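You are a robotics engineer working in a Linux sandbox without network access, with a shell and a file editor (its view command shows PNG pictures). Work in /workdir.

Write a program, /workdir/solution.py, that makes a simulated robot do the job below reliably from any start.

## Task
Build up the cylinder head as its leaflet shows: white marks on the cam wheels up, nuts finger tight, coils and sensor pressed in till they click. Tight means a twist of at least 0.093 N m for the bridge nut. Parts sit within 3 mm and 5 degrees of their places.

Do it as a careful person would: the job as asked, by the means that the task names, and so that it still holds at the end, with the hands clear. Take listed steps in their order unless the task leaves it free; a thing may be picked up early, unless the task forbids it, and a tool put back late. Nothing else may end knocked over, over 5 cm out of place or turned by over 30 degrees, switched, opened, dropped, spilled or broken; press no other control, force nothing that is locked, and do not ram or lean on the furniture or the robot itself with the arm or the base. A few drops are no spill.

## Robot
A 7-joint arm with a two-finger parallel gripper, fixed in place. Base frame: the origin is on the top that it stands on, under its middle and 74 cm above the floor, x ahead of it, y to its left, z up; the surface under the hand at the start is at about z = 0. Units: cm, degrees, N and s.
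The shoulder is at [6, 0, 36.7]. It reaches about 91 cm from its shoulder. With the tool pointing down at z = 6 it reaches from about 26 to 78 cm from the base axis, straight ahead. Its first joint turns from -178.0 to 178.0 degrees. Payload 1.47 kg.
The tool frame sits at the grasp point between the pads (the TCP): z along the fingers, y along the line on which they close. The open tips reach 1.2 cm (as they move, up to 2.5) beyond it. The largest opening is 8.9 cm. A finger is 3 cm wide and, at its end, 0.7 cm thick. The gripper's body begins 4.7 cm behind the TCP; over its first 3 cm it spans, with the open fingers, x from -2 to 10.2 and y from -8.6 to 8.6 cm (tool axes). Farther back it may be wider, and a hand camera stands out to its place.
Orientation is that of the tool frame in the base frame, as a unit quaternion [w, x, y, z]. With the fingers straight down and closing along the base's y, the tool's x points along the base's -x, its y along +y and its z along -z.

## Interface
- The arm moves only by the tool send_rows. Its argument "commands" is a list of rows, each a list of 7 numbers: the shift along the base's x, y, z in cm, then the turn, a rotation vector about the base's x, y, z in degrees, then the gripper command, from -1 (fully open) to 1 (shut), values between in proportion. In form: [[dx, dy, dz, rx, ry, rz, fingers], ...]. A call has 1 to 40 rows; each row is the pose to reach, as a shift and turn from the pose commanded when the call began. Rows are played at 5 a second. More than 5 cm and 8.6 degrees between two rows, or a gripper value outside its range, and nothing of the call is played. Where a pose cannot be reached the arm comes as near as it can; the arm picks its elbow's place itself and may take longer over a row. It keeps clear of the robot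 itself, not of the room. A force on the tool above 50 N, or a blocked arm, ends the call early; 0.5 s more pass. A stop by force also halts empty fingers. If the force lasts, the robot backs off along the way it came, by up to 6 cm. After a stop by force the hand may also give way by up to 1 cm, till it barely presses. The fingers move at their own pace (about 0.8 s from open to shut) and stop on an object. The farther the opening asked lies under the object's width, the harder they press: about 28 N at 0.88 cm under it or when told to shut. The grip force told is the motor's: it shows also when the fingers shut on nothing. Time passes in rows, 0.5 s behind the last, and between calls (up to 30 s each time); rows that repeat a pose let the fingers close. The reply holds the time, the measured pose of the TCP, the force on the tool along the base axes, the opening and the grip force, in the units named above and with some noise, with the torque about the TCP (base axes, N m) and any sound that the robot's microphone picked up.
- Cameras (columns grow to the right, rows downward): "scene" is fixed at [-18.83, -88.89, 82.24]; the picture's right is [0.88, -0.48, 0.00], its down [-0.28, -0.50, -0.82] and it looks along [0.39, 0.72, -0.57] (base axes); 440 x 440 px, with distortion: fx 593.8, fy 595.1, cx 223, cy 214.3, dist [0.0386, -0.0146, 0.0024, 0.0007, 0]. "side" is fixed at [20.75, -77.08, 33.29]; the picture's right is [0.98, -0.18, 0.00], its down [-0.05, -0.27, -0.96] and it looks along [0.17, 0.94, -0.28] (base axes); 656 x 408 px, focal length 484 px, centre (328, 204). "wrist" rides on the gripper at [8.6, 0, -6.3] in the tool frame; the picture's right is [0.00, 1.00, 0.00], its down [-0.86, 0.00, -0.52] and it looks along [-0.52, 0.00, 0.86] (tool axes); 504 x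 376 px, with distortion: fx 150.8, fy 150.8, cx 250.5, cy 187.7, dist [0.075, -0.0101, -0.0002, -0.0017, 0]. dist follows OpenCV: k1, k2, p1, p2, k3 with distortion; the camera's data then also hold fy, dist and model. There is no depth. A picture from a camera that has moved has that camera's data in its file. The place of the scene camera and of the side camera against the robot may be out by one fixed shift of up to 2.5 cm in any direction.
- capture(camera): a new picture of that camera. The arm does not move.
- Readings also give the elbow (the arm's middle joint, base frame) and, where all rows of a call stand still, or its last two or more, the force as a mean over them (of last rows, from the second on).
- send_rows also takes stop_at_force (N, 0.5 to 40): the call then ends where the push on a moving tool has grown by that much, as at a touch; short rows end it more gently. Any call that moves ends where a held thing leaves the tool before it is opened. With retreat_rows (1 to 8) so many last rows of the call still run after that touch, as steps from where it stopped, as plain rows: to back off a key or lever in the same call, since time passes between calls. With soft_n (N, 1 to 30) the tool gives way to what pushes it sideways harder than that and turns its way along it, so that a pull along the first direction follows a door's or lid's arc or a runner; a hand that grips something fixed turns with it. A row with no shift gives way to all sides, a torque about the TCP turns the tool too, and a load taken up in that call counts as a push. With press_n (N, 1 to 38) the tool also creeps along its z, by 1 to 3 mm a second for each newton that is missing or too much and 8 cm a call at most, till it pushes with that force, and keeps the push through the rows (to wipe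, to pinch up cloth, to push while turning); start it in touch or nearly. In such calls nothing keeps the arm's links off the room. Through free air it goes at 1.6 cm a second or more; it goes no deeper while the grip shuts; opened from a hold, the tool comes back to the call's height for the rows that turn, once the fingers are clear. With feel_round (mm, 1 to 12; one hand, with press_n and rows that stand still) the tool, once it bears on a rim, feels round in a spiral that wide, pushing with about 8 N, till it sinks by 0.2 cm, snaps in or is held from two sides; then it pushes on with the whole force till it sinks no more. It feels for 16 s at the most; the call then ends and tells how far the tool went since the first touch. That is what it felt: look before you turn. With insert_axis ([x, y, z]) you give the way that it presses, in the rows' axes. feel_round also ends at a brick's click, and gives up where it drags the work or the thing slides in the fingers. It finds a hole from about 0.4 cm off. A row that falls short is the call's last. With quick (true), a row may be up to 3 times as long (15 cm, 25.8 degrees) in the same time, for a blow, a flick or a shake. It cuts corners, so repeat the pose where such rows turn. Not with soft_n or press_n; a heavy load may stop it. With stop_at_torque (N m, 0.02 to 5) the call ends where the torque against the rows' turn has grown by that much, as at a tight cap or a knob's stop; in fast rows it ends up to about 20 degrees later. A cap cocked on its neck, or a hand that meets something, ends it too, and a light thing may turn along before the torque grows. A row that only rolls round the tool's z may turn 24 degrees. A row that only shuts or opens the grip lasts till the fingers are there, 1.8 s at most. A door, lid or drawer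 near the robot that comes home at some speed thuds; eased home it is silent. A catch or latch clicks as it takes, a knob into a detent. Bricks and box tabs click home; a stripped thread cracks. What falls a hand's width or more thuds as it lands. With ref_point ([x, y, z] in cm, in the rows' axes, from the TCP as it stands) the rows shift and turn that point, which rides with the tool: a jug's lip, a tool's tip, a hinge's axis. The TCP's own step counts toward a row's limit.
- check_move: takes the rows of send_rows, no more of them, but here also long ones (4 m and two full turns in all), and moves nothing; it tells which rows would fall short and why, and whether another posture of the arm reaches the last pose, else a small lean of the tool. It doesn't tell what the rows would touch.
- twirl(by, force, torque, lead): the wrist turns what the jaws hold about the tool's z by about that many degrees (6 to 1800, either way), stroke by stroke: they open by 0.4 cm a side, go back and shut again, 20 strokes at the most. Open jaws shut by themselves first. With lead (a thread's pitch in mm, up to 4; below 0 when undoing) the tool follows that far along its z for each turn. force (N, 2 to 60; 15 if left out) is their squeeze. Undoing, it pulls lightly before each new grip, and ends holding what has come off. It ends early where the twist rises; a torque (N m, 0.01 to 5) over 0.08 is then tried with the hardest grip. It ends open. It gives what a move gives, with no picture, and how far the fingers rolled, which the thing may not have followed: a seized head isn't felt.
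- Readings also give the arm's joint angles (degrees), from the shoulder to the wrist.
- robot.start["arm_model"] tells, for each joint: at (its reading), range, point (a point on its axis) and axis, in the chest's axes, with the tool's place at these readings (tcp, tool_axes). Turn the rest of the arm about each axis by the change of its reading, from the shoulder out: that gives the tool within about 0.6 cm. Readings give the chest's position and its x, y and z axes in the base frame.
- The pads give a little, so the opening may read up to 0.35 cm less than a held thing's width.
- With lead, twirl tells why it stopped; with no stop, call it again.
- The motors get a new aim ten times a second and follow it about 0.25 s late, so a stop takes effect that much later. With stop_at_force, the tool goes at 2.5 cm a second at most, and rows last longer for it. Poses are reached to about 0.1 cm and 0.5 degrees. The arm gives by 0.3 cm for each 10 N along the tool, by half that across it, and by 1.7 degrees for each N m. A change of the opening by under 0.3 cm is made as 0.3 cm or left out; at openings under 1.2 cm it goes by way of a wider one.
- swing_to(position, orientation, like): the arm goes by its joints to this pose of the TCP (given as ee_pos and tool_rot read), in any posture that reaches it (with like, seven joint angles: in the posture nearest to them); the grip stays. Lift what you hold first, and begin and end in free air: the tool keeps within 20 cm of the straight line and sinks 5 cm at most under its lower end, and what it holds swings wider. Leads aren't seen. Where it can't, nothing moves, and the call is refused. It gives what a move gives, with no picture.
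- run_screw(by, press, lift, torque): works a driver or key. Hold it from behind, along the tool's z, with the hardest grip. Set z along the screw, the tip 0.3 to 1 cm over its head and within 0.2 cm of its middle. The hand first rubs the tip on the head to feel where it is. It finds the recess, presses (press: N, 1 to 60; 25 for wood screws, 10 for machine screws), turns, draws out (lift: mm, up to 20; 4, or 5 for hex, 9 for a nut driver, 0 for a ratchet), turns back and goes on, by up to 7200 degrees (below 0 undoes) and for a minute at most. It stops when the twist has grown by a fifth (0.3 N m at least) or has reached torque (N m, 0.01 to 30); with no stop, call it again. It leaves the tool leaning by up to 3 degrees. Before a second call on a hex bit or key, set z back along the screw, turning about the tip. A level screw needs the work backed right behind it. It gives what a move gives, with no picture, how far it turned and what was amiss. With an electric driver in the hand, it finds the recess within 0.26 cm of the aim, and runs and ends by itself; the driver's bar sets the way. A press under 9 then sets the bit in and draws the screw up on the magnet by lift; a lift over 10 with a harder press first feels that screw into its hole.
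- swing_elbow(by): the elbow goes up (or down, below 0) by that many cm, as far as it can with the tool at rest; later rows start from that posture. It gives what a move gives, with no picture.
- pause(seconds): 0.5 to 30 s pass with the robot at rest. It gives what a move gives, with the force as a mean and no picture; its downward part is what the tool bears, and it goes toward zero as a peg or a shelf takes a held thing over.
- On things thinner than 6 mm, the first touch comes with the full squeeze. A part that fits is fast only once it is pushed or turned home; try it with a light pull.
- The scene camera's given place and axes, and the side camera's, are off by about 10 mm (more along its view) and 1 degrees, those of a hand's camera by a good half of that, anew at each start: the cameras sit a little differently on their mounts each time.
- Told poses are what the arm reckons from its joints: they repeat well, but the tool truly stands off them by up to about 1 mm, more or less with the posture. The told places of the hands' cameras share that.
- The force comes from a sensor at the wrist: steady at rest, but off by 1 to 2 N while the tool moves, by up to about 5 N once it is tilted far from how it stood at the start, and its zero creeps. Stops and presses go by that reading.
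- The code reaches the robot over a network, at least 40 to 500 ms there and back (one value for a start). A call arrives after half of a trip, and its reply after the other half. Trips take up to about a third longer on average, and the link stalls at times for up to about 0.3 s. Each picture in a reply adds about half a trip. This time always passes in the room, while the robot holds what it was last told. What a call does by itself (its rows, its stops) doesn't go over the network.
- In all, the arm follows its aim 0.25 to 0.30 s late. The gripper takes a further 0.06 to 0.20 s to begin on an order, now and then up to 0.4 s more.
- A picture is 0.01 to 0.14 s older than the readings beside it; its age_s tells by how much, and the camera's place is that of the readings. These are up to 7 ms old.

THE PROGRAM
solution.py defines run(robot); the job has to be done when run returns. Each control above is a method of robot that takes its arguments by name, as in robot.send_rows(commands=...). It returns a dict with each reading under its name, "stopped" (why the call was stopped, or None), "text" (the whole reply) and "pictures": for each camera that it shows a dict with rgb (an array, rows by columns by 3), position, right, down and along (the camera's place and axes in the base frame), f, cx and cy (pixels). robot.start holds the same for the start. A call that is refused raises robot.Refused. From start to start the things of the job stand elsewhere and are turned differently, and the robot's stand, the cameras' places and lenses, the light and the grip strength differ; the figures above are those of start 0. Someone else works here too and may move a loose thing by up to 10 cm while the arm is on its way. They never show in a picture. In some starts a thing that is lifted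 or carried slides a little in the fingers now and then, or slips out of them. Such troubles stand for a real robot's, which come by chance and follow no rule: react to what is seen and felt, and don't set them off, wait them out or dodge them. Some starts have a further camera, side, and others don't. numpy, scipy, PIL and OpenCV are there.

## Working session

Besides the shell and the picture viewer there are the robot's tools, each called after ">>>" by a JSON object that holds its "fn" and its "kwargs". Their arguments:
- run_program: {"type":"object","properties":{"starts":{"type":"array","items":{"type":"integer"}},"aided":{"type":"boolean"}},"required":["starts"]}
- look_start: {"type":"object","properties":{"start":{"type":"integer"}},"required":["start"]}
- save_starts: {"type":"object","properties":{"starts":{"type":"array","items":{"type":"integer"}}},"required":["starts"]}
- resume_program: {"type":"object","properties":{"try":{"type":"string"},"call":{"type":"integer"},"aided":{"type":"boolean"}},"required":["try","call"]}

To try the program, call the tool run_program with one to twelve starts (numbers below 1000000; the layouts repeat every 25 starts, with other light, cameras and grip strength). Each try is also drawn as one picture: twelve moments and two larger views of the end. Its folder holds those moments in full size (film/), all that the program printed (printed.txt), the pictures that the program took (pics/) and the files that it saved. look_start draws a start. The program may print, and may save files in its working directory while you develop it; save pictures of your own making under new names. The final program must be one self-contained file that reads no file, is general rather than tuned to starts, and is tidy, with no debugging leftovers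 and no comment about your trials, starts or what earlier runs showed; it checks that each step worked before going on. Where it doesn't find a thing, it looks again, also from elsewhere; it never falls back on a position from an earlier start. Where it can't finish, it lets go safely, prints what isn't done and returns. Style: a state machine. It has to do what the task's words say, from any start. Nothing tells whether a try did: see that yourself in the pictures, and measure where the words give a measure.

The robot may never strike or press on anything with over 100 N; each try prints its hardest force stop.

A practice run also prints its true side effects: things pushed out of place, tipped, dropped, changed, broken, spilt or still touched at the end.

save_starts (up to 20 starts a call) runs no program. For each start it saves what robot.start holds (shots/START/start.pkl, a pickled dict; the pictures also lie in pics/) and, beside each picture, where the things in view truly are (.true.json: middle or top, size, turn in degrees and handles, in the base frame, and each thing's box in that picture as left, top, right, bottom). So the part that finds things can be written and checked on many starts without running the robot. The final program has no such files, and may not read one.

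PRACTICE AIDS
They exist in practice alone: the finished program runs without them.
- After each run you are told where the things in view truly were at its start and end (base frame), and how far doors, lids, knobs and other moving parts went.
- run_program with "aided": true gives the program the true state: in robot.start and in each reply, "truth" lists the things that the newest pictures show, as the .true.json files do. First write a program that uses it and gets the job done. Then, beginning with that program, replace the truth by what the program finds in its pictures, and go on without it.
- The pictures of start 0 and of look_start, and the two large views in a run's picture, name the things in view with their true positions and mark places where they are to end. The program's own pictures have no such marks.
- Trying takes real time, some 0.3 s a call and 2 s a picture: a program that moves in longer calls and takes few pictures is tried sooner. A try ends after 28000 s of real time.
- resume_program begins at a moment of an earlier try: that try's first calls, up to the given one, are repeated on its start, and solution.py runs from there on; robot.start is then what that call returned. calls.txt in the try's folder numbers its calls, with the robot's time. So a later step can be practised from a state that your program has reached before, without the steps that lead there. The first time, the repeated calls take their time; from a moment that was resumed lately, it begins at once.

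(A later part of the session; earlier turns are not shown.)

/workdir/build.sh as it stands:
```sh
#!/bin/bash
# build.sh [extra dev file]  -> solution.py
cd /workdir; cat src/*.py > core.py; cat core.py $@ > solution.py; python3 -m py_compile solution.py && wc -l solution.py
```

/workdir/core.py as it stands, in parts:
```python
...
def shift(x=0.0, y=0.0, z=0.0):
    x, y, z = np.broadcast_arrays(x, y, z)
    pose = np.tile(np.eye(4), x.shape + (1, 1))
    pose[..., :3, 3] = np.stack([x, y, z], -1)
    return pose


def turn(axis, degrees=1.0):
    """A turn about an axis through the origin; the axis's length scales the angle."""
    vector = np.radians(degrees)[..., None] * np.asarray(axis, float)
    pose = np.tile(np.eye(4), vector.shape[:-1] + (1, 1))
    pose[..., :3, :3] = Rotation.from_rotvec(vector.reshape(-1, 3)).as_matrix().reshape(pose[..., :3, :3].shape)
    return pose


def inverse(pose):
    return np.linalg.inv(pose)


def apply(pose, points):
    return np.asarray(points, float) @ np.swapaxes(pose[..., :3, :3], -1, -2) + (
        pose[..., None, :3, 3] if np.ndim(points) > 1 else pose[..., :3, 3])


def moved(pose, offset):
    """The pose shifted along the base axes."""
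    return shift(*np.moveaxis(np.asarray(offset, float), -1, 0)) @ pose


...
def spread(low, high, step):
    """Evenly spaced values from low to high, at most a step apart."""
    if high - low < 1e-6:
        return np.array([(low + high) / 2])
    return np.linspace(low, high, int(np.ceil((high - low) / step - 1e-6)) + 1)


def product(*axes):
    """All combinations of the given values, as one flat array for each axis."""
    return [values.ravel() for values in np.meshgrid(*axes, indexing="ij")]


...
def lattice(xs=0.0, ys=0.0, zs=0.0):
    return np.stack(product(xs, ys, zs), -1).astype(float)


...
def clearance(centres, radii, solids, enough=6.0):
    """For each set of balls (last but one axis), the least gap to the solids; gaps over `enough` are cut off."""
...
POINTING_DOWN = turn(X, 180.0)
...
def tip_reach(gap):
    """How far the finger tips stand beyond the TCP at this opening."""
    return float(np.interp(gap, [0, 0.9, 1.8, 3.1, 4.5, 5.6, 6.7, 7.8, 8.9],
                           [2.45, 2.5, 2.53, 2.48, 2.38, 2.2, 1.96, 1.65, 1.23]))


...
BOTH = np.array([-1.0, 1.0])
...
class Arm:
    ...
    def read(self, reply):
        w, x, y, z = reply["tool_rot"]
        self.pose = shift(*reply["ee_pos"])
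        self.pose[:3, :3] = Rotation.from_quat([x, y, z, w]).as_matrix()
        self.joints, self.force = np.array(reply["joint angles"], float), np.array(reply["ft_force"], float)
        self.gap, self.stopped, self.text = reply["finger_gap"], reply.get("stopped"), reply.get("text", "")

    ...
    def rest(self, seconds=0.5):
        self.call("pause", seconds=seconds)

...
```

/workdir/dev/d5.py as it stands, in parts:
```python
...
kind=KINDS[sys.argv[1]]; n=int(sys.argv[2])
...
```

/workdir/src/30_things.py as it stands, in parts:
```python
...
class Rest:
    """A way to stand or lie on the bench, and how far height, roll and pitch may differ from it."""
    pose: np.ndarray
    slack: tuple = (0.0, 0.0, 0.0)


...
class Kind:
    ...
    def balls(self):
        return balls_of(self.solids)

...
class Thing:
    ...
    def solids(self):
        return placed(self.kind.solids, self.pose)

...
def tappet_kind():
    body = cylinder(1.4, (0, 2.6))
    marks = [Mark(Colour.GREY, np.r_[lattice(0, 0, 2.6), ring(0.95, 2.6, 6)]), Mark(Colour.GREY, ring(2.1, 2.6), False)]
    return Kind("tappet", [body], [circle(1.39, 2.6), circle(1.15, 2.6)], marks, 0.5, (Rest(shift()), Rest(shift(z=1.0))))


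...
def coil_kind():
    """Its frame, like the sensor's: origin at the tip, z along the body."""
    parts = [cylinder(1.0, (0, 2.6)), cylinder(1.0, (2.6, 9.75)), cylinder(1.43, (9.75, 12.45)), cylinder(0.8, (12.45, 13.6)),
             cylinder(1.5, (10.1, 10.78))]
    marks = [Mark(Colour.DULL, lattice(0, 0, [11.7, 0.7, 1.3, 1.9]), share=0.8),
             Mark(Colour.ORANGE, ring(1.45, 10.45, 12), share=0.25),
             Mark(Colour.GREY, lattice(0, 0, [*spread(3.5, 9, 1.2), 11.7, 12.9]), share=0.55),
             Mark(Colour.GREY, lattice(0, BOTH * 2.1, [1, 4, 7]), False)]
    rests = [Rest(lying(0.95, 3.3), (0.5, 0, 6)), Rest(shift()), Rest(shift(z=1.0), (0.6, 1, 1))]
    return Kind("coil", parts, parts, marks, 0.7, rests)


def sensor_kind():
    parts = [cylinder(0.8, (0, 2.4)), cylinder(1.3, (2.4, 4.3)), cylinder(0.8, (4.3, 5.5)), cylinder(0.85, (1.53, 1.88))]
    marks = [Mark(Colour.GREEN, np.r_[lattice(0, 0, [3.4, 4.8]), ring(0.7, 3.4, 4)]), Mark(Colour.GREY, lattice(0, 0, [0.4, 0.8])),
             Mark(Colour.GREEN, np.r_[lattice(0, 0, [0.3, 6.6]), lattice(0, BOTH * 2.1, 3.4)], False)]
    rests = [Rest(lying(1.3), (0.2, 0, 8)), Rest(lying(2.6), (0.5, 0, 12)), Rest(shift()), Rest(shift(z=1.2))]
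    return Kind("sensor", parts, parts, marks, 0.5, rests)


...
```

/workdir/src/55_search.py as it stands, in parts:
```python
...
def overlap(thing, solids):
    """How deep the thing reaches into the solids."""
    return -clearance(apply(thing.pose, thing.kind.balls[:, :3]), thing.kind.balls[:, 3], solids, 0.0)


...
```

```bash
cd /workdir && cat dev/vis.py dev/d2.py dev/d2all.sh dev/d3.py dev/d5.py; cat dev/ylib.py | head -80
```

```text
import sys,pickle,time,json,glob
sys.path.insert(0,'/workdir'); sys.path.insert(0,'/workdir/dev')
from core import *
import core
from geo import sheet, pk
np.set_printoptions(linewidth=200,suppress=True,precision=2)
def draw(view,things,scale=2,crop=None,colour=(255,0,0),blockers=(),size=None):
    pts=[]
    for t in things:
        sh=t.kind; eye=apply(inverse(t.pose),view.eye)
        P=np.concatenate([s.edges(eye,0.55*sh.grain)[0] for s in sh.outlines]); P=P[~hidden(eye,P,[s.grown(-.02) for s in sh.solids])]
        P=apply(t.pose,P); P=P[view.sees(P,blockers)]; pts.append(view.pixels(view.local(P)))
    uv=np.concatenate(pts) if pts else np.zeros((0,2)); im=view.rgb; o=np.zeros(2)
    if crop is not None and len(uv):
        mid=(uv.min(0)+uv.max(0))/2; h=int(max(np.ptp(uv,axis=0).max()/2+crop,16)); o=np.round(mid-h).astype(int)
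        im=cv2.copyMakeBorder(im,400,400,400,400,0)[o[1]+400:o[1]+400+2*h,o[0]+400:o[0]+400+2*h]
        if size: scale=size/(2*h)
    elif crop is not None: return np.zeros((size or 50,size or 50,3),np.uint8)
    im=np.ascontiguousarray(cv2.resize(im,None,fx=scale,fy=scale,interpolation=cv2.INTER_CUBIC))
    for p in (uv-o+.5)*scale-.5: cv2.circle(im,(int(round(p[0]*4)),int(round(p[1]*4))),4,colour,-1,cv2.LINE_AA,2)
    return im
def truth(s):
    T={}
    for f in sorted(glob.glob(f'/workdir/shots/{s%25}/pics/*.true.json')):
        for t in json.load(open(f))['things']: T[(t['name'],tuple(t['centre']))]=t
    return list(T.values())

def survey(s):
    f=glob.glob(f'/workdir/runs/0*_start{s}/survey.pkl')[0]; cam=Camera(CAMERA_MOUNT)
    st=pickle.load(open(f'/workdir/shots/{s}/start.pkl','rb'))
    w,x,y,z=st['tool_rot']; T=shift(*st['ee_pos']); T[:3,:3]=Rotation.from_quat([x,y,z,w]).as_matrix()
    cam.mount=inverse(T)@camera_pose(st['pictures']['wrist'])
    V=[View(p,cam,8.9) for p in pickle.load(open(f,'rb'))]; cam.balance(V); return V
PAL=np.array([(90,50,20),(255,220,0),(130,130,130),(-50,-50,0),(-80,-80,60),(125,125,125),(255,0,0),(0,200,255),(0,255,0),(255,120,255)])/255
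def false(v): return np.clip(np.einsum('chw,ck->hwk',np.array([v.colours[c] for c in Colour],float),PAL),0,255).astype(np.uint8)
KINDS={k.name:k for k in (HEAD,LEAFLET,RACK,TRAY,BOARD,INLET_CAM,EXHAUST_CAM,TAPPET,BRIDGE,NUT,COIL,SENSOR)}
def load(s):
    V=survey2(s) if glob.glob(f'/workdir/runs/0*_start{s}/survey2.pkl') else survey(s); T,c,a=pickle.load(open(f'/workdir/dev/inv{s}.pkl','rb')); V[0].camera.correction=c
    return V,[Thing(KINDS[n],p,KINDS[n].rests[r],sc) for n,p,sc,r in T],Area(a)
def mosaic(V,things,area=None,res=.18,z=1.5,marks=(),lim=None):
    lo,hi=(area.hull.min_bound-3,area.hull.max_bound+3) if lim is None else map(np.array,lim)
    xs=np.arange(hi[0],lo[0],-res); ys=np.arange(hi[1],lo[1],-res); P=lattice(xs,ys,z)
    best=np.zeros(len(P)); im=np.zeros((len(P),3)); big=STAND[:1]+STAND[3:]+[t.solids[0] for t in things if t.kind is LEAFLET]
    for v in V:
        d=P-v.eye; w=(-d[:,2]/length(d))**2/length(d); uv=v.pixels(v.local(P)); ok=v.inside(uv); c,r=(uv*ok[:,None]).astype(int).T
        w=w*ok*(length(d)<v.depths(v.hand+big)[r//2,c//2]); m=w>best; best[m]=w[m]
        g=110/np.median(v.rgb[...,1][v.colours[Colour.BENCH]>200]) if (v.colours[Colour.BENCH]>200).any() else 1
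        im[m]=sample(v.rgb,uv[m])*g
    im=np.ascontiguousarray(np.clip(im,0,255).reshape(len(xs),len(ys),3).astype(np.uint8))
    px=lambda p:np.stack([(hi[1]-p[...,1])/res,(hi[0]-p[...,0])/res],-1).astype(np.int32)
    if area is not None: cv2.polylines(im,[px(area.hull.points[area.hull.vertices])],True,(0,255,0),1)
    for t in things:
        B=t.kind.balls; pts=(apply(t.pose,B[:,:3])[:,None]+ring(1,0,12)*(B[:,3,None,None]+.3)).reshape(-1,3)
        cv2.polylines(im,[cv2.convexHull(px(pts))],True,(0,255,255),1); cv2.putText(im,f'{t.kind.name[0]}{t.score*100:.0f}',tuple(px(t.middle)+[8,0]),0,.36,(255,255,0),1)
    for m in marks: cv2.drawMarker(im,tuple(px(np.array(m))),(255,0,0),1,7,1)
    return im
def views_from(D):
    cam=Camera(D['mount']); V=[]
    for d in D['views']:
        p=dict(rgb=d['rgb'],position=d['told'][:3,3],right=d['told'][:3,0],down=d['told'][:3,1],along=d['told'][:3,2],f=d['focal'][0],fy=d['focal'][1],cx=d['centre'][0],cy=d['centre'][1],dist=d['lens'])
        V.append(View(p,cam,d.get('gap',8.9)))
    cam.balance(V[:8]); return V
def survey2(s): return views_from(pickle.load(open(sorted(glob.glob(f'/workdir/runs/0*_start{s}/survey2.pkl'))[-1],'rb')))
def head_truth(s):
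    h=[t for t in truth(s) if t['name']=='cylinder head'][0]; return shift(*h['centre'][:2],0)@turn(Z,h['yaw'])@shift(-1.7)
from vis import *
NAMES={'tappet':'bucket tappet','bridge':'bearing bridge','nut':'bridge nut'}
STOCK={TRAY:1,BOARD:1,RACK:1,INLET_CAM:1,EXHAUST_CAM:1,SENSOR:1,COIL:2,BRIDGE:2,TAPPET:8,NUT:4}
def inventory(s,verbose=True):
    t0=time.time(); two=bool(glob.glob(f'/workdir/runs/0*_start{s}/survey2.pkl')); V=survey2(s) if two else survey(s); E=Evidence(V[:8],list(STAND)); area=bench_area(E); T=truth(s)
    L=find(LEAFLET,E,area)[0]; E.cover(L.solids); H=find(HEAD,E,area)[0]
    h=[t for t in T if t['name']=='cylinder head'][0]; hp=shift(*h['centre'][:2],0)@turn(Z,h['yaw'])@shift(-1.7)
    line=f"{s} head {H.score:.2f} {length(H.pose[:3,3]-hp[:3,3]):.1f}"
    q=calibrate(H,V[:16],STAND+L.solids); line+=f" {q:.2f} {length(H.pose[:3,3]-hp[:3,3]):.2f} {wrap(heading(H.pose[:3,0])-h['yaw']):.1f}"
    fit_resting(L,V,STAND+H.solids)
    E=Evidence(V,STAND+L.solids+H.solids); things=[L,H]; area=bench_area(E)
    for kind,n in STOCK.items():
        F=find(kind,E,area,n+1); extra=F[n:]; F=F[:n]
        E.cover([x for f in F for x in f.solids])
        things+=F
        tr=[t for t in T if t['name']==NAMES.get(kind.name,kind.name)]
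        err=[min([length(f.middle-t['centre']) for f in F]+[99]) for t in tr]
        line+=f" |{kind.name[:3]} {min([f.score for f in F]+[1]):.2f}/{max([f.score for f in extra]+[0]):.2f}".replace('0.','.')+(f" n{len(F)}" if len(F)<n else '')+(f" e{max(err):.1f}" if err else '')
    if verbose: print(line,f'{time.time()-t0:.0f}s',flush=True)
    return V,things,area
if __name__=='__main__':
    for s in map(int,sys.argv[1:]):
        V,things,area=inventory(s)
        pickle.dump(([(t.kind.name,t.pose,t.score,t.kind.rests.index(t.rest)) for t in things],V[0].camera.correction,area.hull.points[area.hull.vertices]),open(f'/workdir/dev/inv{s}.pkl','wb'))
export OMP_NUM_THREADS=1 OPENBLAS_NUM_THREADS=1; cd /workdir
(python3 dev/d2.py 0 1 2 3 4 5 6 7 8 9 10 11 > /tmp/a.txt 2>&1 & python3 dev/d2.py 12 13 14 15 16 17 18 19 20 21 22 23 > /tmp/b.txt 2>&1; wait); cat /tmp/a.txt /tmp/b.txt
from vis import *
ims=[]
for s in map(int,sys.argv[1:]):
    V,T,a=load(s); ims.append(mosaic(V,T,a,marks=[t['centre'] for t in truth(s)],res=.17))
sheet(ims,2,'v/a.png',labels=sys.argv[1:])
from vis import *
ims=[]
def crops(V,t,E,n=3):
    vs=sorted(V,key=lambda v:length(v.eye-t.middle)+100*(1-v.sees(t.middle[None],E.solids).mean()))[:n]; col=[]
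    for v in vs:
        im=draw(v,[t],crop=6,size=110,colour=(0,255,255)); rgb=v.rgb; v.rgb=false(v); col.append(np.hstack([im,draw(v,[t],crop=6,size=110,colour=(0,255,255))])); v.rgb=rgb
    return np.vstack(col)
kind=KINDS[sys.argv[1]]; n=int(sys.argv[2])
for s in map(int,sys.argv[3:]):
    V,T,a=load(s); E=Evidence(V,STAND+[x for t in T if t.kind is not kind for x in t.solids]); a.inset=1
    for t in find(kind,E,a,n):
        print(s,round(t.score,2),t.middle.round(1),kind.rests.index(t.rest),[round(float(E.agreement([m],t.pose[None])[0]),2) for m in kind.marks],np.round(t.debug,2))
        ims.append(crops(V,t,E))
sheet(ims,n if n>4 else 2*n,'v/a.png')

import pickle, time
def quat(pose):
    x,y,z,w=Rotation.from_matrix(pose[:3,:3]).as_quat(); return [float(v) for v in (w,x,y,z)]
def pose_of(r):
    w,x,y,z=r['tool_rot']; p=shift(*r['ee_pos']); p[:3,:3]=Rotation.from_quat([x,y,z,w]).as_matrix(); return p
class A:
    def __init__(s,robot):
        s.r=robot; s.take(robot.start); s.aim=s.pose; s.g=-1.0; s.v=True
    def take(s,r):
        s.last=r; s.pose=pose_of(r); s.q=np.array(r['joint angles'],float)
    def show(s,tag,text=False):
        l=s.last; f=lambda v,n=2:' '.join(f'{x:.{n}f}' for x in v)
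        if s.v: print(f"{tag} t{l['time_s']} p {f(l['ee_pos'])} | err {f(s.pose[:3,3]-s.aim[:3,3])} / {f(turn_between(s.aim,s.pose),1)} F {f(l['ft_force'],1)} T {f(l['torque'],3)} gap {l['finger_gap']} {l['grip_force']} {l['stopped'] or ''}")
        if text: print('   >>',' | '.join(x for x in l['text'].split('\n') if not x.startswith(('time_s','ee_pos','tool_rot','ft_force','torque:','finger_gap','grip_force','joint angles','elbow','chest','joints allow'))))
    def go(s,T=None,gap=None,step=4.,astep=8.,hold=0,tag='go',text=False,**kw):
        T=s.aim if T is None else T
        if gap is not None: s.g=float(np.clip(1-gap/4.46,-1,1))
        d=T[:3,3]-s.aim[:3,3]; w=turn_between(s.aim,T)
        n=int(max(1,np.ceil(length(d)/step),np.ceil(length(w)/astep)))
        rows=[[*map(float,d*(i+1)/n),*map(float,w*(i+1)/n),s.g] for i in range(n)]
        rows+=[rows[-1]]*hold
        s.take(s.r.send_rows(commands=rows,**kw)); s.aim=T
        s.show(tag,text or bool(s.last['stopped']))
        if s.last['stopped'] or 'press_n' in kw or 'soft_n' in kw: s.aim=s.pose
        return s.last
    def swing(s,T,tag='swing'):
        Q=postures(T[None],np.arange(-170,171,5.))[0]; c=posture_cost(Q)+np.abs(Q-s.q).max(-1)/400
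        q=Q[np.nanargmin(c)]
        s.take(s.r.swing_to(position=[float(v) for v in T[:3,3]],orientation=quat(T),like=[float(v) for v in q])); s.aim=T
        s.show(tag)
    def pause(s,t=0.5,tag='pause'):
        s.take(s.r.pause(seconds=t)); s.show(tag)
    def call(s,name,**kw):
        s.take(getattr(s.r,name)(**kw)); s.show(name,True); s.aim=s.pose
    def snap(s,name,cam='wrist'):
        r=s.r.capture(camera=cam); r=dict(r); r['pose']=s.pose; r['gap']=s.last['finger_gap']
        pickle.dump(r,open(f'{name}.pkl','wb')); return r
def down(x,y,z,yaw=0): return shift(x,y,z)@turn(Z,float(yaw))@POINTING_DOWN
def up(T,dz): return shift(0,0,dz)@T
HEAD0=shift(28,20,0)@turn(Z,-90.)
```

View /workdir/start0/pics/000_side.png

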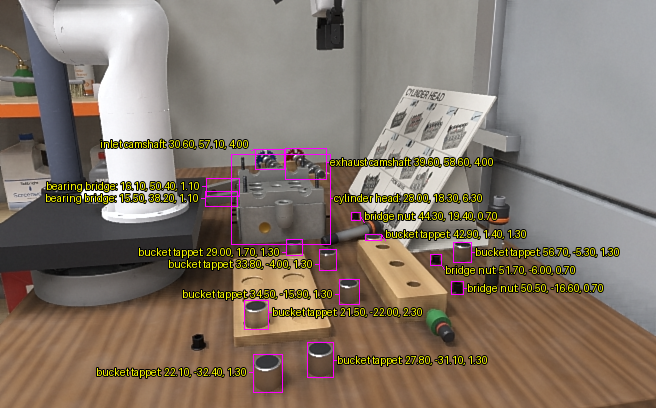

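```bash
cd /workdir && python3 - <<'E'
import re
p='src/30_things.py'; s=open(p).read()
s=s.replace('''    """A way to stand or lie on the bench, and how far height, roll and pitch may differ from it."""
    pose: np.ndarray
    slack: tuple = (0.0, 0.0, 0.0)
''','''    """A way to stand or lie, how far height, roll and pitch may differ from it, and how high a holder encloses it."""
    pose: np.ndarray
    slack: tuple = (0.0, 0.0, 0.0)
    enclosed: float = 0.0
''')
s=s.replace('(Rest(shift()), Rest(shift(z=1.0))))','(Rest(shift()), Rest(shift(z=1.0), enclosed=1.5)))')
s=s.replace('Rest(shift(z=1.0), (0.6, 1, 1))]','Rest(shift(z=1.0), (0.6, 1, 1), 3.6)]')
s=s.replace('Rest(shift()), Rest(shift(z=1.2))]','Rest(shift()), Rest(shift(z=1.2), (0.3, 1, 1), 3.6)]')
open(p,'w').write(s)
p='src/55_search.py'; s=open(p).read()
s=s.replace('''    """How deep the thing reaches into the solids."""
    return -clearance(apply(thing.pose, thing.kind.balls[:, :3]), thing.kind.balls[:, 3], solids, 0.0)
''','''    """How deep the thing reaches into the solids, apart from the end of it that stands in a holder."""
    centres, radii = apply(thing.pose, thing.kind.balls[:, :3]), thing.kind.balls[:, 3]
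    free = centres[:, 2] > thing.rest.enclosed
    return -clearance(centres[free], radii[free], solids, 0.0)
''')
open(p,'w').write(s)
E
./build.sh; export OMP_NUM_THREADS=1; python3 dev/d5.py coil 4 14
```

```text
1225 solution.py
14 0.82 [ 43.1 -23.5   1.3] 0 [0.98, 1.0, 1.0, 0.98] [1.   0.66]
14 0.62 [42.6  4.1  8.1] 2 [0.42, 1.0, 0.8, 0.91] [0.77 0.67]
```

View /workdir/v/a.png

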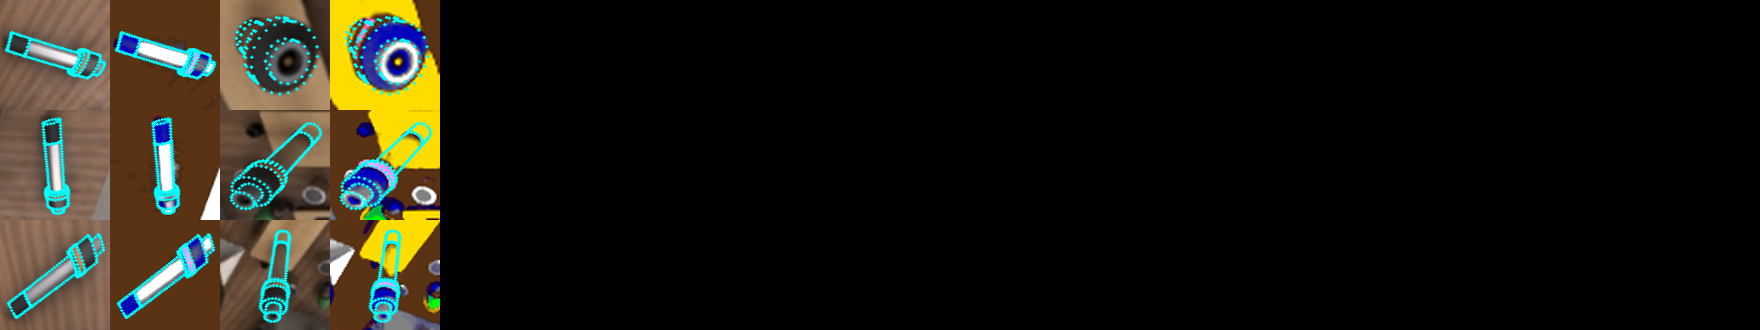

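```bash
cd /workdir && export OMP_NUM_THREADS=1 OPENBLAS_NUM_THREADS=1; (python3 dev/d2.py 0 1 2 3 4 5 6 7 8 9 10 11 26 27 > /tmp/a.txt 2>&1 & python3 dev/d2.py 12 13 14 15 16 17 18 19 20 21 22 23 24 32 37 > /tmp/b.txt 2>&1; wait); cat /tmp/a.txt /tmp/b.txt | cut -c1-260
```

```text
0 head 0.62 0.5 0.82 0.19 -0.1 |tap .81/.47 |coi .83/.67 |cam .66/.00 |inl .74/.00 e0.4 |exh .74/.00 e0.5 |sen .76/.00 |coi .59/.37 |bri .86/.45 e0.3 |tap .77/.00 e0.4 |nut .84/.62 e0.4 11s
1 head 0.53 1.2 0.73 0.30 0.1 |tap .87/.00 |coi .81/.61 |cam .74/.00 |inl .69/.00 e0.6 |exh .64/.00 e0.8 |sen .72/.00 |coi .48/.28 |bri .85/.00 e0.4 |tap .71/.00 e0.8 |nut .80/.51 e0.8 9s
2 head 0.55 1.1 0.71 0.20 0.0 |tap .86/.50 |coi .82/.56 |cam .70/.00 |inl .67/.00 e0.3 |exh .68/.00 e0.3 |sen .78/.36 |coi .61/.29 |bri .73/.00 e0.3 |tap .50/.00 e4.6 |nut .83/.60 e0.4 11s
3 head 0.57 0.6 0.70 0.17 -0.5 |tap .80/.49 |coi .82/.62 |cam .60/.00 |inl .63/.00 e0.6 |exh .63/.00 e0.6 |sen .70/.00 |coi .73/.40 |bri .86/.00 e0.4 |tap .70/.00 e0.6 |nut .76/.70 e0.4 11s
4 head 0.62 1.2 0.81 0.33 0.5 |tap .81/.52 |coi .85/.60 |cam .67/.00 |inl .77/.00 e0.7 |exh .70/.00 e0.8 |sen .80/.00 |coi .59/.00 |bri .85/.54 e0.5 |tap .84/.00 e0.7 |nut .79/.66 e0.6 11s
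5 head 0.60 0.8 0.70 0.22 0.0 |tap .77/.00 |coi .80/.48 |cam .66/.00 |inl .66/.00 e0.4 |exh .64/.00 e0.7 |sen .70/.00 |coi .79/.34 |bri .69/.00 e0.4 |tap .76/.56 e0.6 |nut .74/.53 e0.4 10s
6 head 0.61 0.5 0.77 0.33 -0.6 |tap .87/.00 |coi .85/.57 |cam .81/.00 |inl .71/.00 e0.3 |exh .70/.00 e0.9 |sen .81/.00 |coi .80/.15 |bri .80/.52 e0.5 |tap .85/.00 e0.7 |nut .84/.61 e0.7 11s
7 head 0.61 0.4 0.82 0.19 -0.3 |tap .86/.00 |coi .86/.00 |cam .72/.00 |inl .76/.00 e0.4 |exh .72/.00 e0.5 |sen .81/.00 |coi .83/.19 |bri .83/.47 e0.4 |tap .55/.00 e21.2 |nut .81/.63 e0.6 11s
8 head 0.55 0.9 0.82 0.26 -0.5 |tap .85/.48 |coi .79/.61 |cam .76/.00 |inl .77/.00 e0.4 |exh .73/.00 e0.5 |sen .80/.00 |coi .44/.19 |bri .87/.52 e0.4 |tap .83/.00 e0.5 |nut .75/.59 e0.5 10s
9 head 0.62 0.6 0.80 0.15 -0.1 |tap .89/.00 |coi .85/.00 |cam .78/.00 |inl .76/.00 e0.2 |exh .73/.00 e0.4 |sen .75/.00 |coi .75/.28 |bri .82/.00 e0.4 |tap .81/.00 e0.5 |nut .81/.73 e0.4 10s
10 head 0.56 0.7 0.59 0.12 0.1 |tap .80/.00 |coi .76/.42 |cam .65/.00 |inl .65/.00 e0.1 |exh .62/.00 e0.2 |sen .67/.00 |coi .66/.25 |bri .73/.41 e0.2 |tap .66/.44 e0.4 |nut .76/.56 e0.3 30s
11 head 0.45 2.8 0.20 3.26 165.7 |tap .60/.45 |coi .66/.60 |cam .60/.00 |inl .69/.00 e0.9 |exh .64/.00 e0.8 |sen .62/.00 |coi .58/.45 |bri .70/.00 e0.5 |tap .54/.53 e8.4 |nut .62/.56 e0.5 11s
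26 head 0.53 1.1 0.76 0.02 -0.4 |tap .88/.00 |coi .82/.00 |cam .57/.00 |inl .76/.00 e0.1 |exh .76/.00 e0.2 |sen .64/.00 |coi .68/.00 |bri .82/.45 e0.1 |tap .88/.44 e0.2 |nut .86/.61 e0.3 30s
27 head 0.56 0.3 0.63 0.06 -0.0 |tap .79/.45 |coi .74/.00 |cam .58/.00 |inl .66/.00 e0.2 |exh .67/.00 e0.2 |sen .67/.22 |coi .62/.31 |bri .72/.00 e0.1 |tap .59/.45 e0.4 |nut .79/.56 e0.3 30s
12 head 0.70 0.5 0.70 0.49 -0.6 |tap .82/.00 |coi .82/.48 |cam .60/.00 |inl .66/.00 e1.0 |exh .63/.00 e1.0 |sen .69/.11 |coi .78/.28 |bri .74/.00 e1.0 |tap .78/.00 e0.7 |nut .79/.61 e0.8 10s
13 head 0.58 0.5 0.81 0.22 -0.1 |tap .91/.50 |coi .85/.64 |cam .76/.00 |inl .78/.00 e0.1 |exh .75/.00 e0.2 |sen .77/.37 |coi .83/.29 |bri .82/.59 e0.1 |tap .79/.43 e0.5 |nut .88/.62 e0.4 11s
14 head 0.50 0.5 0.72 0.06 -0.1 |tap .86/.44 |coi .78/.49 |cam .65/.00 |inl .72/.40 e0.2 |exh .68/.00 e0.2 |sen .66/.30 |coi .62/.00 |bri .81/.00 e0.2 |tap .84/.43 e0.3 |nut .85/.56 e0.3 30s
15 head 0.57 0.8 0.68 0.24 1.0 |tap .79/.48 |coi .82/.63 |cam .60/.00 |inl .64/.00 e0.7 |exh .62/.00 e0.7 |sen .68/.45 |coi .74/.33 |bri .77/.50 e0.5 |tap .69/.42 e0.8 |nut .81/.62 e0.7 12s
16 head 0.60 0.7 0.78 0.29 0.7 |tap .87/.00 |coi .89/.00 |cam .71/.00 |inl .69/.00 e0.5 |exh .73/.00 e0.5 |sen .77/.38 |coi .75/.41 |bri .78/.00 e0.4 |tap .83/.00 e0.7 |nut .83/.57 e0.5 11s
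17 head 0.55 0.4 0.62 0.22 -0.2 |tap .83/.00 |coi .84/.56 |cam .66/.00 |inl .61/.00 e0.8 |exh .60/.00 e0.7 |sen .70/.00 |coi .71/.39 |bri .79/.00 e0.3 |tap .66/.00 e0.8 |nut .76/.62 e0.4 11s
18 head 0.61 0.4 0.75 0.15 0.5 |tap .88/.00 |coi .86/.57 |cam .73/.00 |inl .68/.00 e0.4 |exh .68/.00 e0.5 |sen .78/.00 |coi .77/.17 |bri .78/.52 e0.2 |tap .78/.00 e0.5 |nut .80/.55 e0.5 11s
19 head 0.69 0.4 0.79 0.55 -0.5 |tap .83/.00 |coi .83/.00 |cam .68/.00 |inl .73/.00 e1.2 |exh .69/.00 e1.3 |sen .76/.15 |coi .81/.22 |bri .80/.47 e0.9 |tap .90/.00 e1.0 |nut .82/.58 e0.8 10s
20 head 0.59 0.6 0.79 0.40 -0.8 |tap .90/.00 |coi .85/.58 |cam .73/.00 |inl .71/.00 e1.0 |exh .65/.00 e1.1 |sen .73/.10 |coi .62/.27 |bri .80/.44 e0.7 |tap .86/.52 e0.9 |nut .81/.59 e0.8 11s
21 head 0.58 0.6 0.78 0.27 0.4 |tap .84/.49 |coi .84/.61 |cam .70/.00 |inl .73/.00 e0.6 |exh .68/.00 e0.8 |sen .76/.27 |coi .82/.32 |bri .78/.00 e0.6 |tap .82/.56 e0.6 |nut .79/.59 e0.5 11s
22 head 0.63 0.6 0.73 0.31 -0.9 |tap .86/.48 |coi .85/.69 |cam .55/.00 |inl .67/.00 e0.7 |exh .71/.00 e0.7 |sen .73/.00 |coi .78/.50 |bri .79/.00 e0.6 |tap .75/.40 e0.7 |nut .82/.51 e0.5 12s
23 head 0.54 0.8 0.62 0.15 0.2 |tap .82/.47 |coi .79/.55 |cam .67/.00 |inl .65/.00 e0.3 |exh .57/.00 e0.2 |sen .68/.00 |coi .71/.28 |bri .71/.00 e0.1 |tap .67/.00 e0.6 |nut .78/.64 e0.4 11s
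24 head 0.56 0.6 0.72 0.03 -0.3 |tap .88/.00 |coi .81/.46 |cam .77/.00 |inl .68/.00 e0.1 |exh .71/.00 e0.1 |sen .72/.00 |coi .70/.21 |bri .80/.00 e0.2 |tap .83/.45 e0.2 |nut .85/.55 e0.3 30s
32 head 0.53 1.1 0.62 0.18 0.2 |tap .74/.00 |coi .73/.39 |cam .61/.00 |inl .59/.00 e0.3 |exh .63/.00 e0.2 |sen .57/.00 |coi .69/.31 |bri .74/.00 e0.2 |tap .62/.43 e0.4 |nut .74/.60 e0.3 31s
37 head 0.58 0.7 0.74 0.05 0.0 |tap .80/.46 |coi .84/.00 |cam .65/.00 |inl .73/.00 e0.1 |exh .72/.00 e0.1 |sen .70/.06 |coi .80/.17 |bri .80/.43 e0.1 |tap .83/.46 e0.2 |nut .88/.51 e0.3 30s
```

```bash
cd /workdir && grep -i -A1 "twirl" runs/009_start0/printed.txt | cut -c1-420 | head -30; grep -n "twirl" runs/009_start0/calls.txt | head; grep -n "twirl" dev/f*.py | cut -c1-250
```

```text
twirl t384.2 p 34.60 29.48 15.32 | err 0.02 -0.13 -0.16 / -0.2 0.2 -0.4 F 0.9 -0.7 0.0 T 0.120 0.120 0.020 gap 2.13 0.2 
   >> mean force: [0.84, -0.61, -0.02] | fingers rolled: 360.0 | strokes: 3
--
twirl t444.0 p 34.60 29.51 14.98 | err 0.00 0.03 -0.34 / 0.6 -0.2 -20.1 F 0.7 -0.4 -0.1 T 0.080 0.100 0.020 gap 2.13 0.1 
   >> mean force: [0.64, -0.41, -0.01] | fingers rolled: 920.0 | strokes: 6
--
twirl t510.7 p 34.56 29.54 14.60 | err -0.04 0.03 -0.38 / 0.8 -0.7 72.2 F 0.7 -0.4 -0.1 T 0.070 0.090 0.020 gap 2.13 0.1 the twist at the wrist rose to the torque asked for
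   >> mean force: [0.68, -0.38, -0.12] | fingers rolled: 849.0 | strokes: 7 | stopped: the twist at the wrist rose to the torque asked for
--
twirl t563.8 p 34.59 10.46 15.36 | err -0.08 0.10 -0.16 / -0.2 0.6 -0.0 F 0.6 -0.1 0.2 T 0.040 0.080 0.030 gap 2.13 0.1 
   >> mean force: [0.6, -0.29, 0.26] | fingers rolled: 360.0 | strokes: 3
--
twirl t633.3 p 34.63 10.48 14.80 | err 0.04 0.02 -0.56 / 0.3 0.5 -0.7 F 0.7 -0.3 -0.2 T 0.070 0.100 0.020 gap 2.13 0.0 
   >> mean force: [0.8, -0.2, -0.38] | fingers rolled: 1080.0 | strokes: 7
--
twirl t690.1 p 34.61 10.54 14.43 | err -0.02 0.06 -0.37 / -0.3 -0.3 8.4 F 0.9 -0.4 -0.2 T 0.090 0.140 0.030 gap 2.13 0.0 the twist at the wrist rose to the torque asked for
   >> mean force: [0.78, -0.34, -0.12] | fingers rolled: 748.0 | strokes: 6 | stopped: the twist at the wrist rose to the torque asked for
189:189 384.2 s twirl
191:191 444.0 s twirl
193:193 510.7 s twirl
214:214 563.8 s twirl
216:216 633.3 s twirl
218:218 690.1 s twirl
dev/f3.py:16:            a.call('twirl',by=360 if i==0 else 1080,lead=1.25,torque=0.11); print(a.q); a.snap(f'n{k}f{i}')
```

```bash
cd /workdir && export OMP_NUM_THREADS=1; python3 dev/d3.py 11 18
```

```text
(no output)
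```

```bash
cd /workdir && grep -A3 "^twirl" runs/009_start0/printed.txt | grep "^\[" | head; sed -n 1,30p dev/f3.py | cut -c1-220
```

```text
[ 36.2   7.5   9.4 140.9  -2.2  32.  137.9]
[ 36.2   7.5   9.4 140.9  -2.2  32.  137.9]
[ 38.3   7.7   7.3 141.5  -1.1  30.4 157.1]
[ 38.3   7.7   7.3 141.5  -1.1  30.4 157.1]
[ 31.3   8.4  14.  141.7  -1.9  29.7  85.2]
[  9.2 -10.5  11.9 161.8   4.1  29.  107.3]
[  9.2 -10.5  11.9 161.8   4.1  29.  107.3]
[  1.2  -9.5  20.2 161.6   7.9  28.3 104.8]
[  1.2  -9.5  20.2 161.6   7.9  28.3 104.8]
[ -4.5  -9.   26.6 161.7   8.7  27.3  96.4]
def run(robot):
    a=A(robot); a.g=-0.0
    nuts=[(44.3,19.4,90),(50.5,-16.6,-90),(51.7,-6.0,-150),(14.8,-23.85,-60)]
    studs=[(-9.6,6.6),(9.6,6.6),(9.6,-6.6),(-9.6,-6.6)]
    for k,((x,y,h),(X_,Y_)) in enumerate(list(zip(nuts,studs))[:2]):
        print('--- nut',k)
        G=down(x,y,0.45+2.52,h); a.v=False
        a.go(gap=3.2); a.swing(up(G,20)); a.go(up(G,5)); a.snap(f'n{k}a'); a.v=True; a.go(G,step=0.5,stop_at_force=4); a.snap(f'n{k}b')
        a.go(gap=0,tag='shut'); a.go(up(G,20)); a.snap(f'n{k}c')
        P=HEAD0@down(X_,Y_,12.5+0.45+2.52,0)
        a.swing(up(P,8)); a.go(up(P,0.6),step=3,hold=1); a.snap(f'n{k}d')
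        a.go(up(P,-1.0),step=0.15,stop_at_force=3,tag='ins'); a.pause(); a.snap(f'n{k}e')
        if k==1: a.go(hold=5,press_n=4,tag='press',text=True)
        for i in range(6):
            print(a.q)
            a.call('twirl',by=360 if i==0 else 1080,lead=1.25,torque=0.11); print(a.q); a.snap(f'n{k}f{i}')
            if 'twist' in a.last['text'] : break
        a.go(gap=3.0); a.go(up(a.aim,10)); a.snap(f'n{k}g')
```

View /workdir/v/a.png

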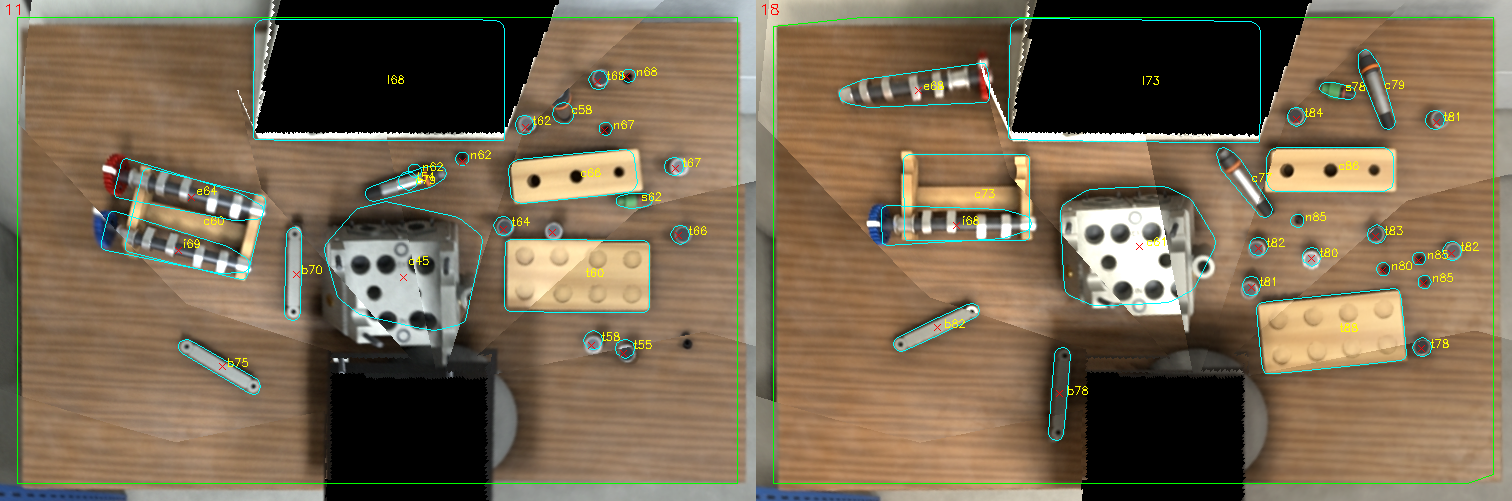

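```bash
cd /workdir && cat > src/62_grips.py <<'E'


# ---------------------------------------------------------------------------------------------------------
# Ways to hold the parts, and ways for the hand to and from a part's place
# ---------------------------------------------------------------------------------------------------------

PAD_HALF_WIDTH, PAD_LENGTH = 1.55, 3.4
WIDE, NARROW = 1.8, 0.8
HOVER_HEIGHT = 17.5
STEEPEST_LEAN = 78.0


@dataclass(eq=False)
class Grip:
    """The tool's poses in a part's frame that its symmetry makes alike. `fits`: the part can be fitted from it."""
    tools: np.ndarray
    width: float
    cost: float
    fits: bool


def pad_placings(width, section, slants, reaches, floors):
    """Tool poses that close across the z axis on a section of it, each with its slant, how long a piece of the
    section the pads hold and where the middle of that piece is.

    A slant of 0 points down the axis and 90 across it. The pads end `reach` beyond the axis and `floor` high on it.
    """
    tip, axis = tip_reach(width), lattice(0, 0, spread(*section, 0.05))
    for slant, reach, floor in itertools.product(slants, reaches, floors):
        tool = turn(Y, -float(slant)) @ POINTING_DOWN
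        corners = apply(tool, lattice(BOTH * PAD_HALF_WIDTH, 0, tip))
        beyond = corners[:, 0].max() if slant % 180 == 0 else min(reach, corners[:, 0].mean() + 1.4 - apply(tool, tip * Z)[0] + 9)
        tool = moved(tool, [corners[:, 0].max() * (slant % 180 == 0) + reach * (slant % 180 != 0) - corners[:, 0].max(), 0, floor - corners[:, 2].min()])
        x, _, z = apply(inverse(tool), axis).T
        held = (np.abs(x) < PAD_HALF_WIDTH - 0.2) & (z < tip - 0.2) & (z > tip - PAD_LENGTH)
        if held.any():
            yield tool, slant, np.ptp(axis[held, 2]), axis[held, 2].mean()
E
python3 - <<'E'
import numpy as np
for th in (0,15,30,45,60,75,90):
    t=np.radians(th); print(th,'corner A radial - corner B radial',round(3.1*np.cos(t),2),'A higher than B',round(3.1*np.sin(t),2))
E
```

```text
0 corner A radial - corner B radial 3.1 A higher than B 0.0
15 corner A radial - corner B radial 2.99 A higher than B 0.8
30 corner A radial - corner B radial 2.68 A higher than B 1.55
45 corner A radial - corner B radial 2.19 A higher than B 2.19
60 corner A radial - corner B radial 1.55 A higher than B 2.68
75 corner A radial - corner B radial 0.8 A higher than B 2.99
90 corner A radial - corner B radial 0.0 A higher than B 3.1
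```

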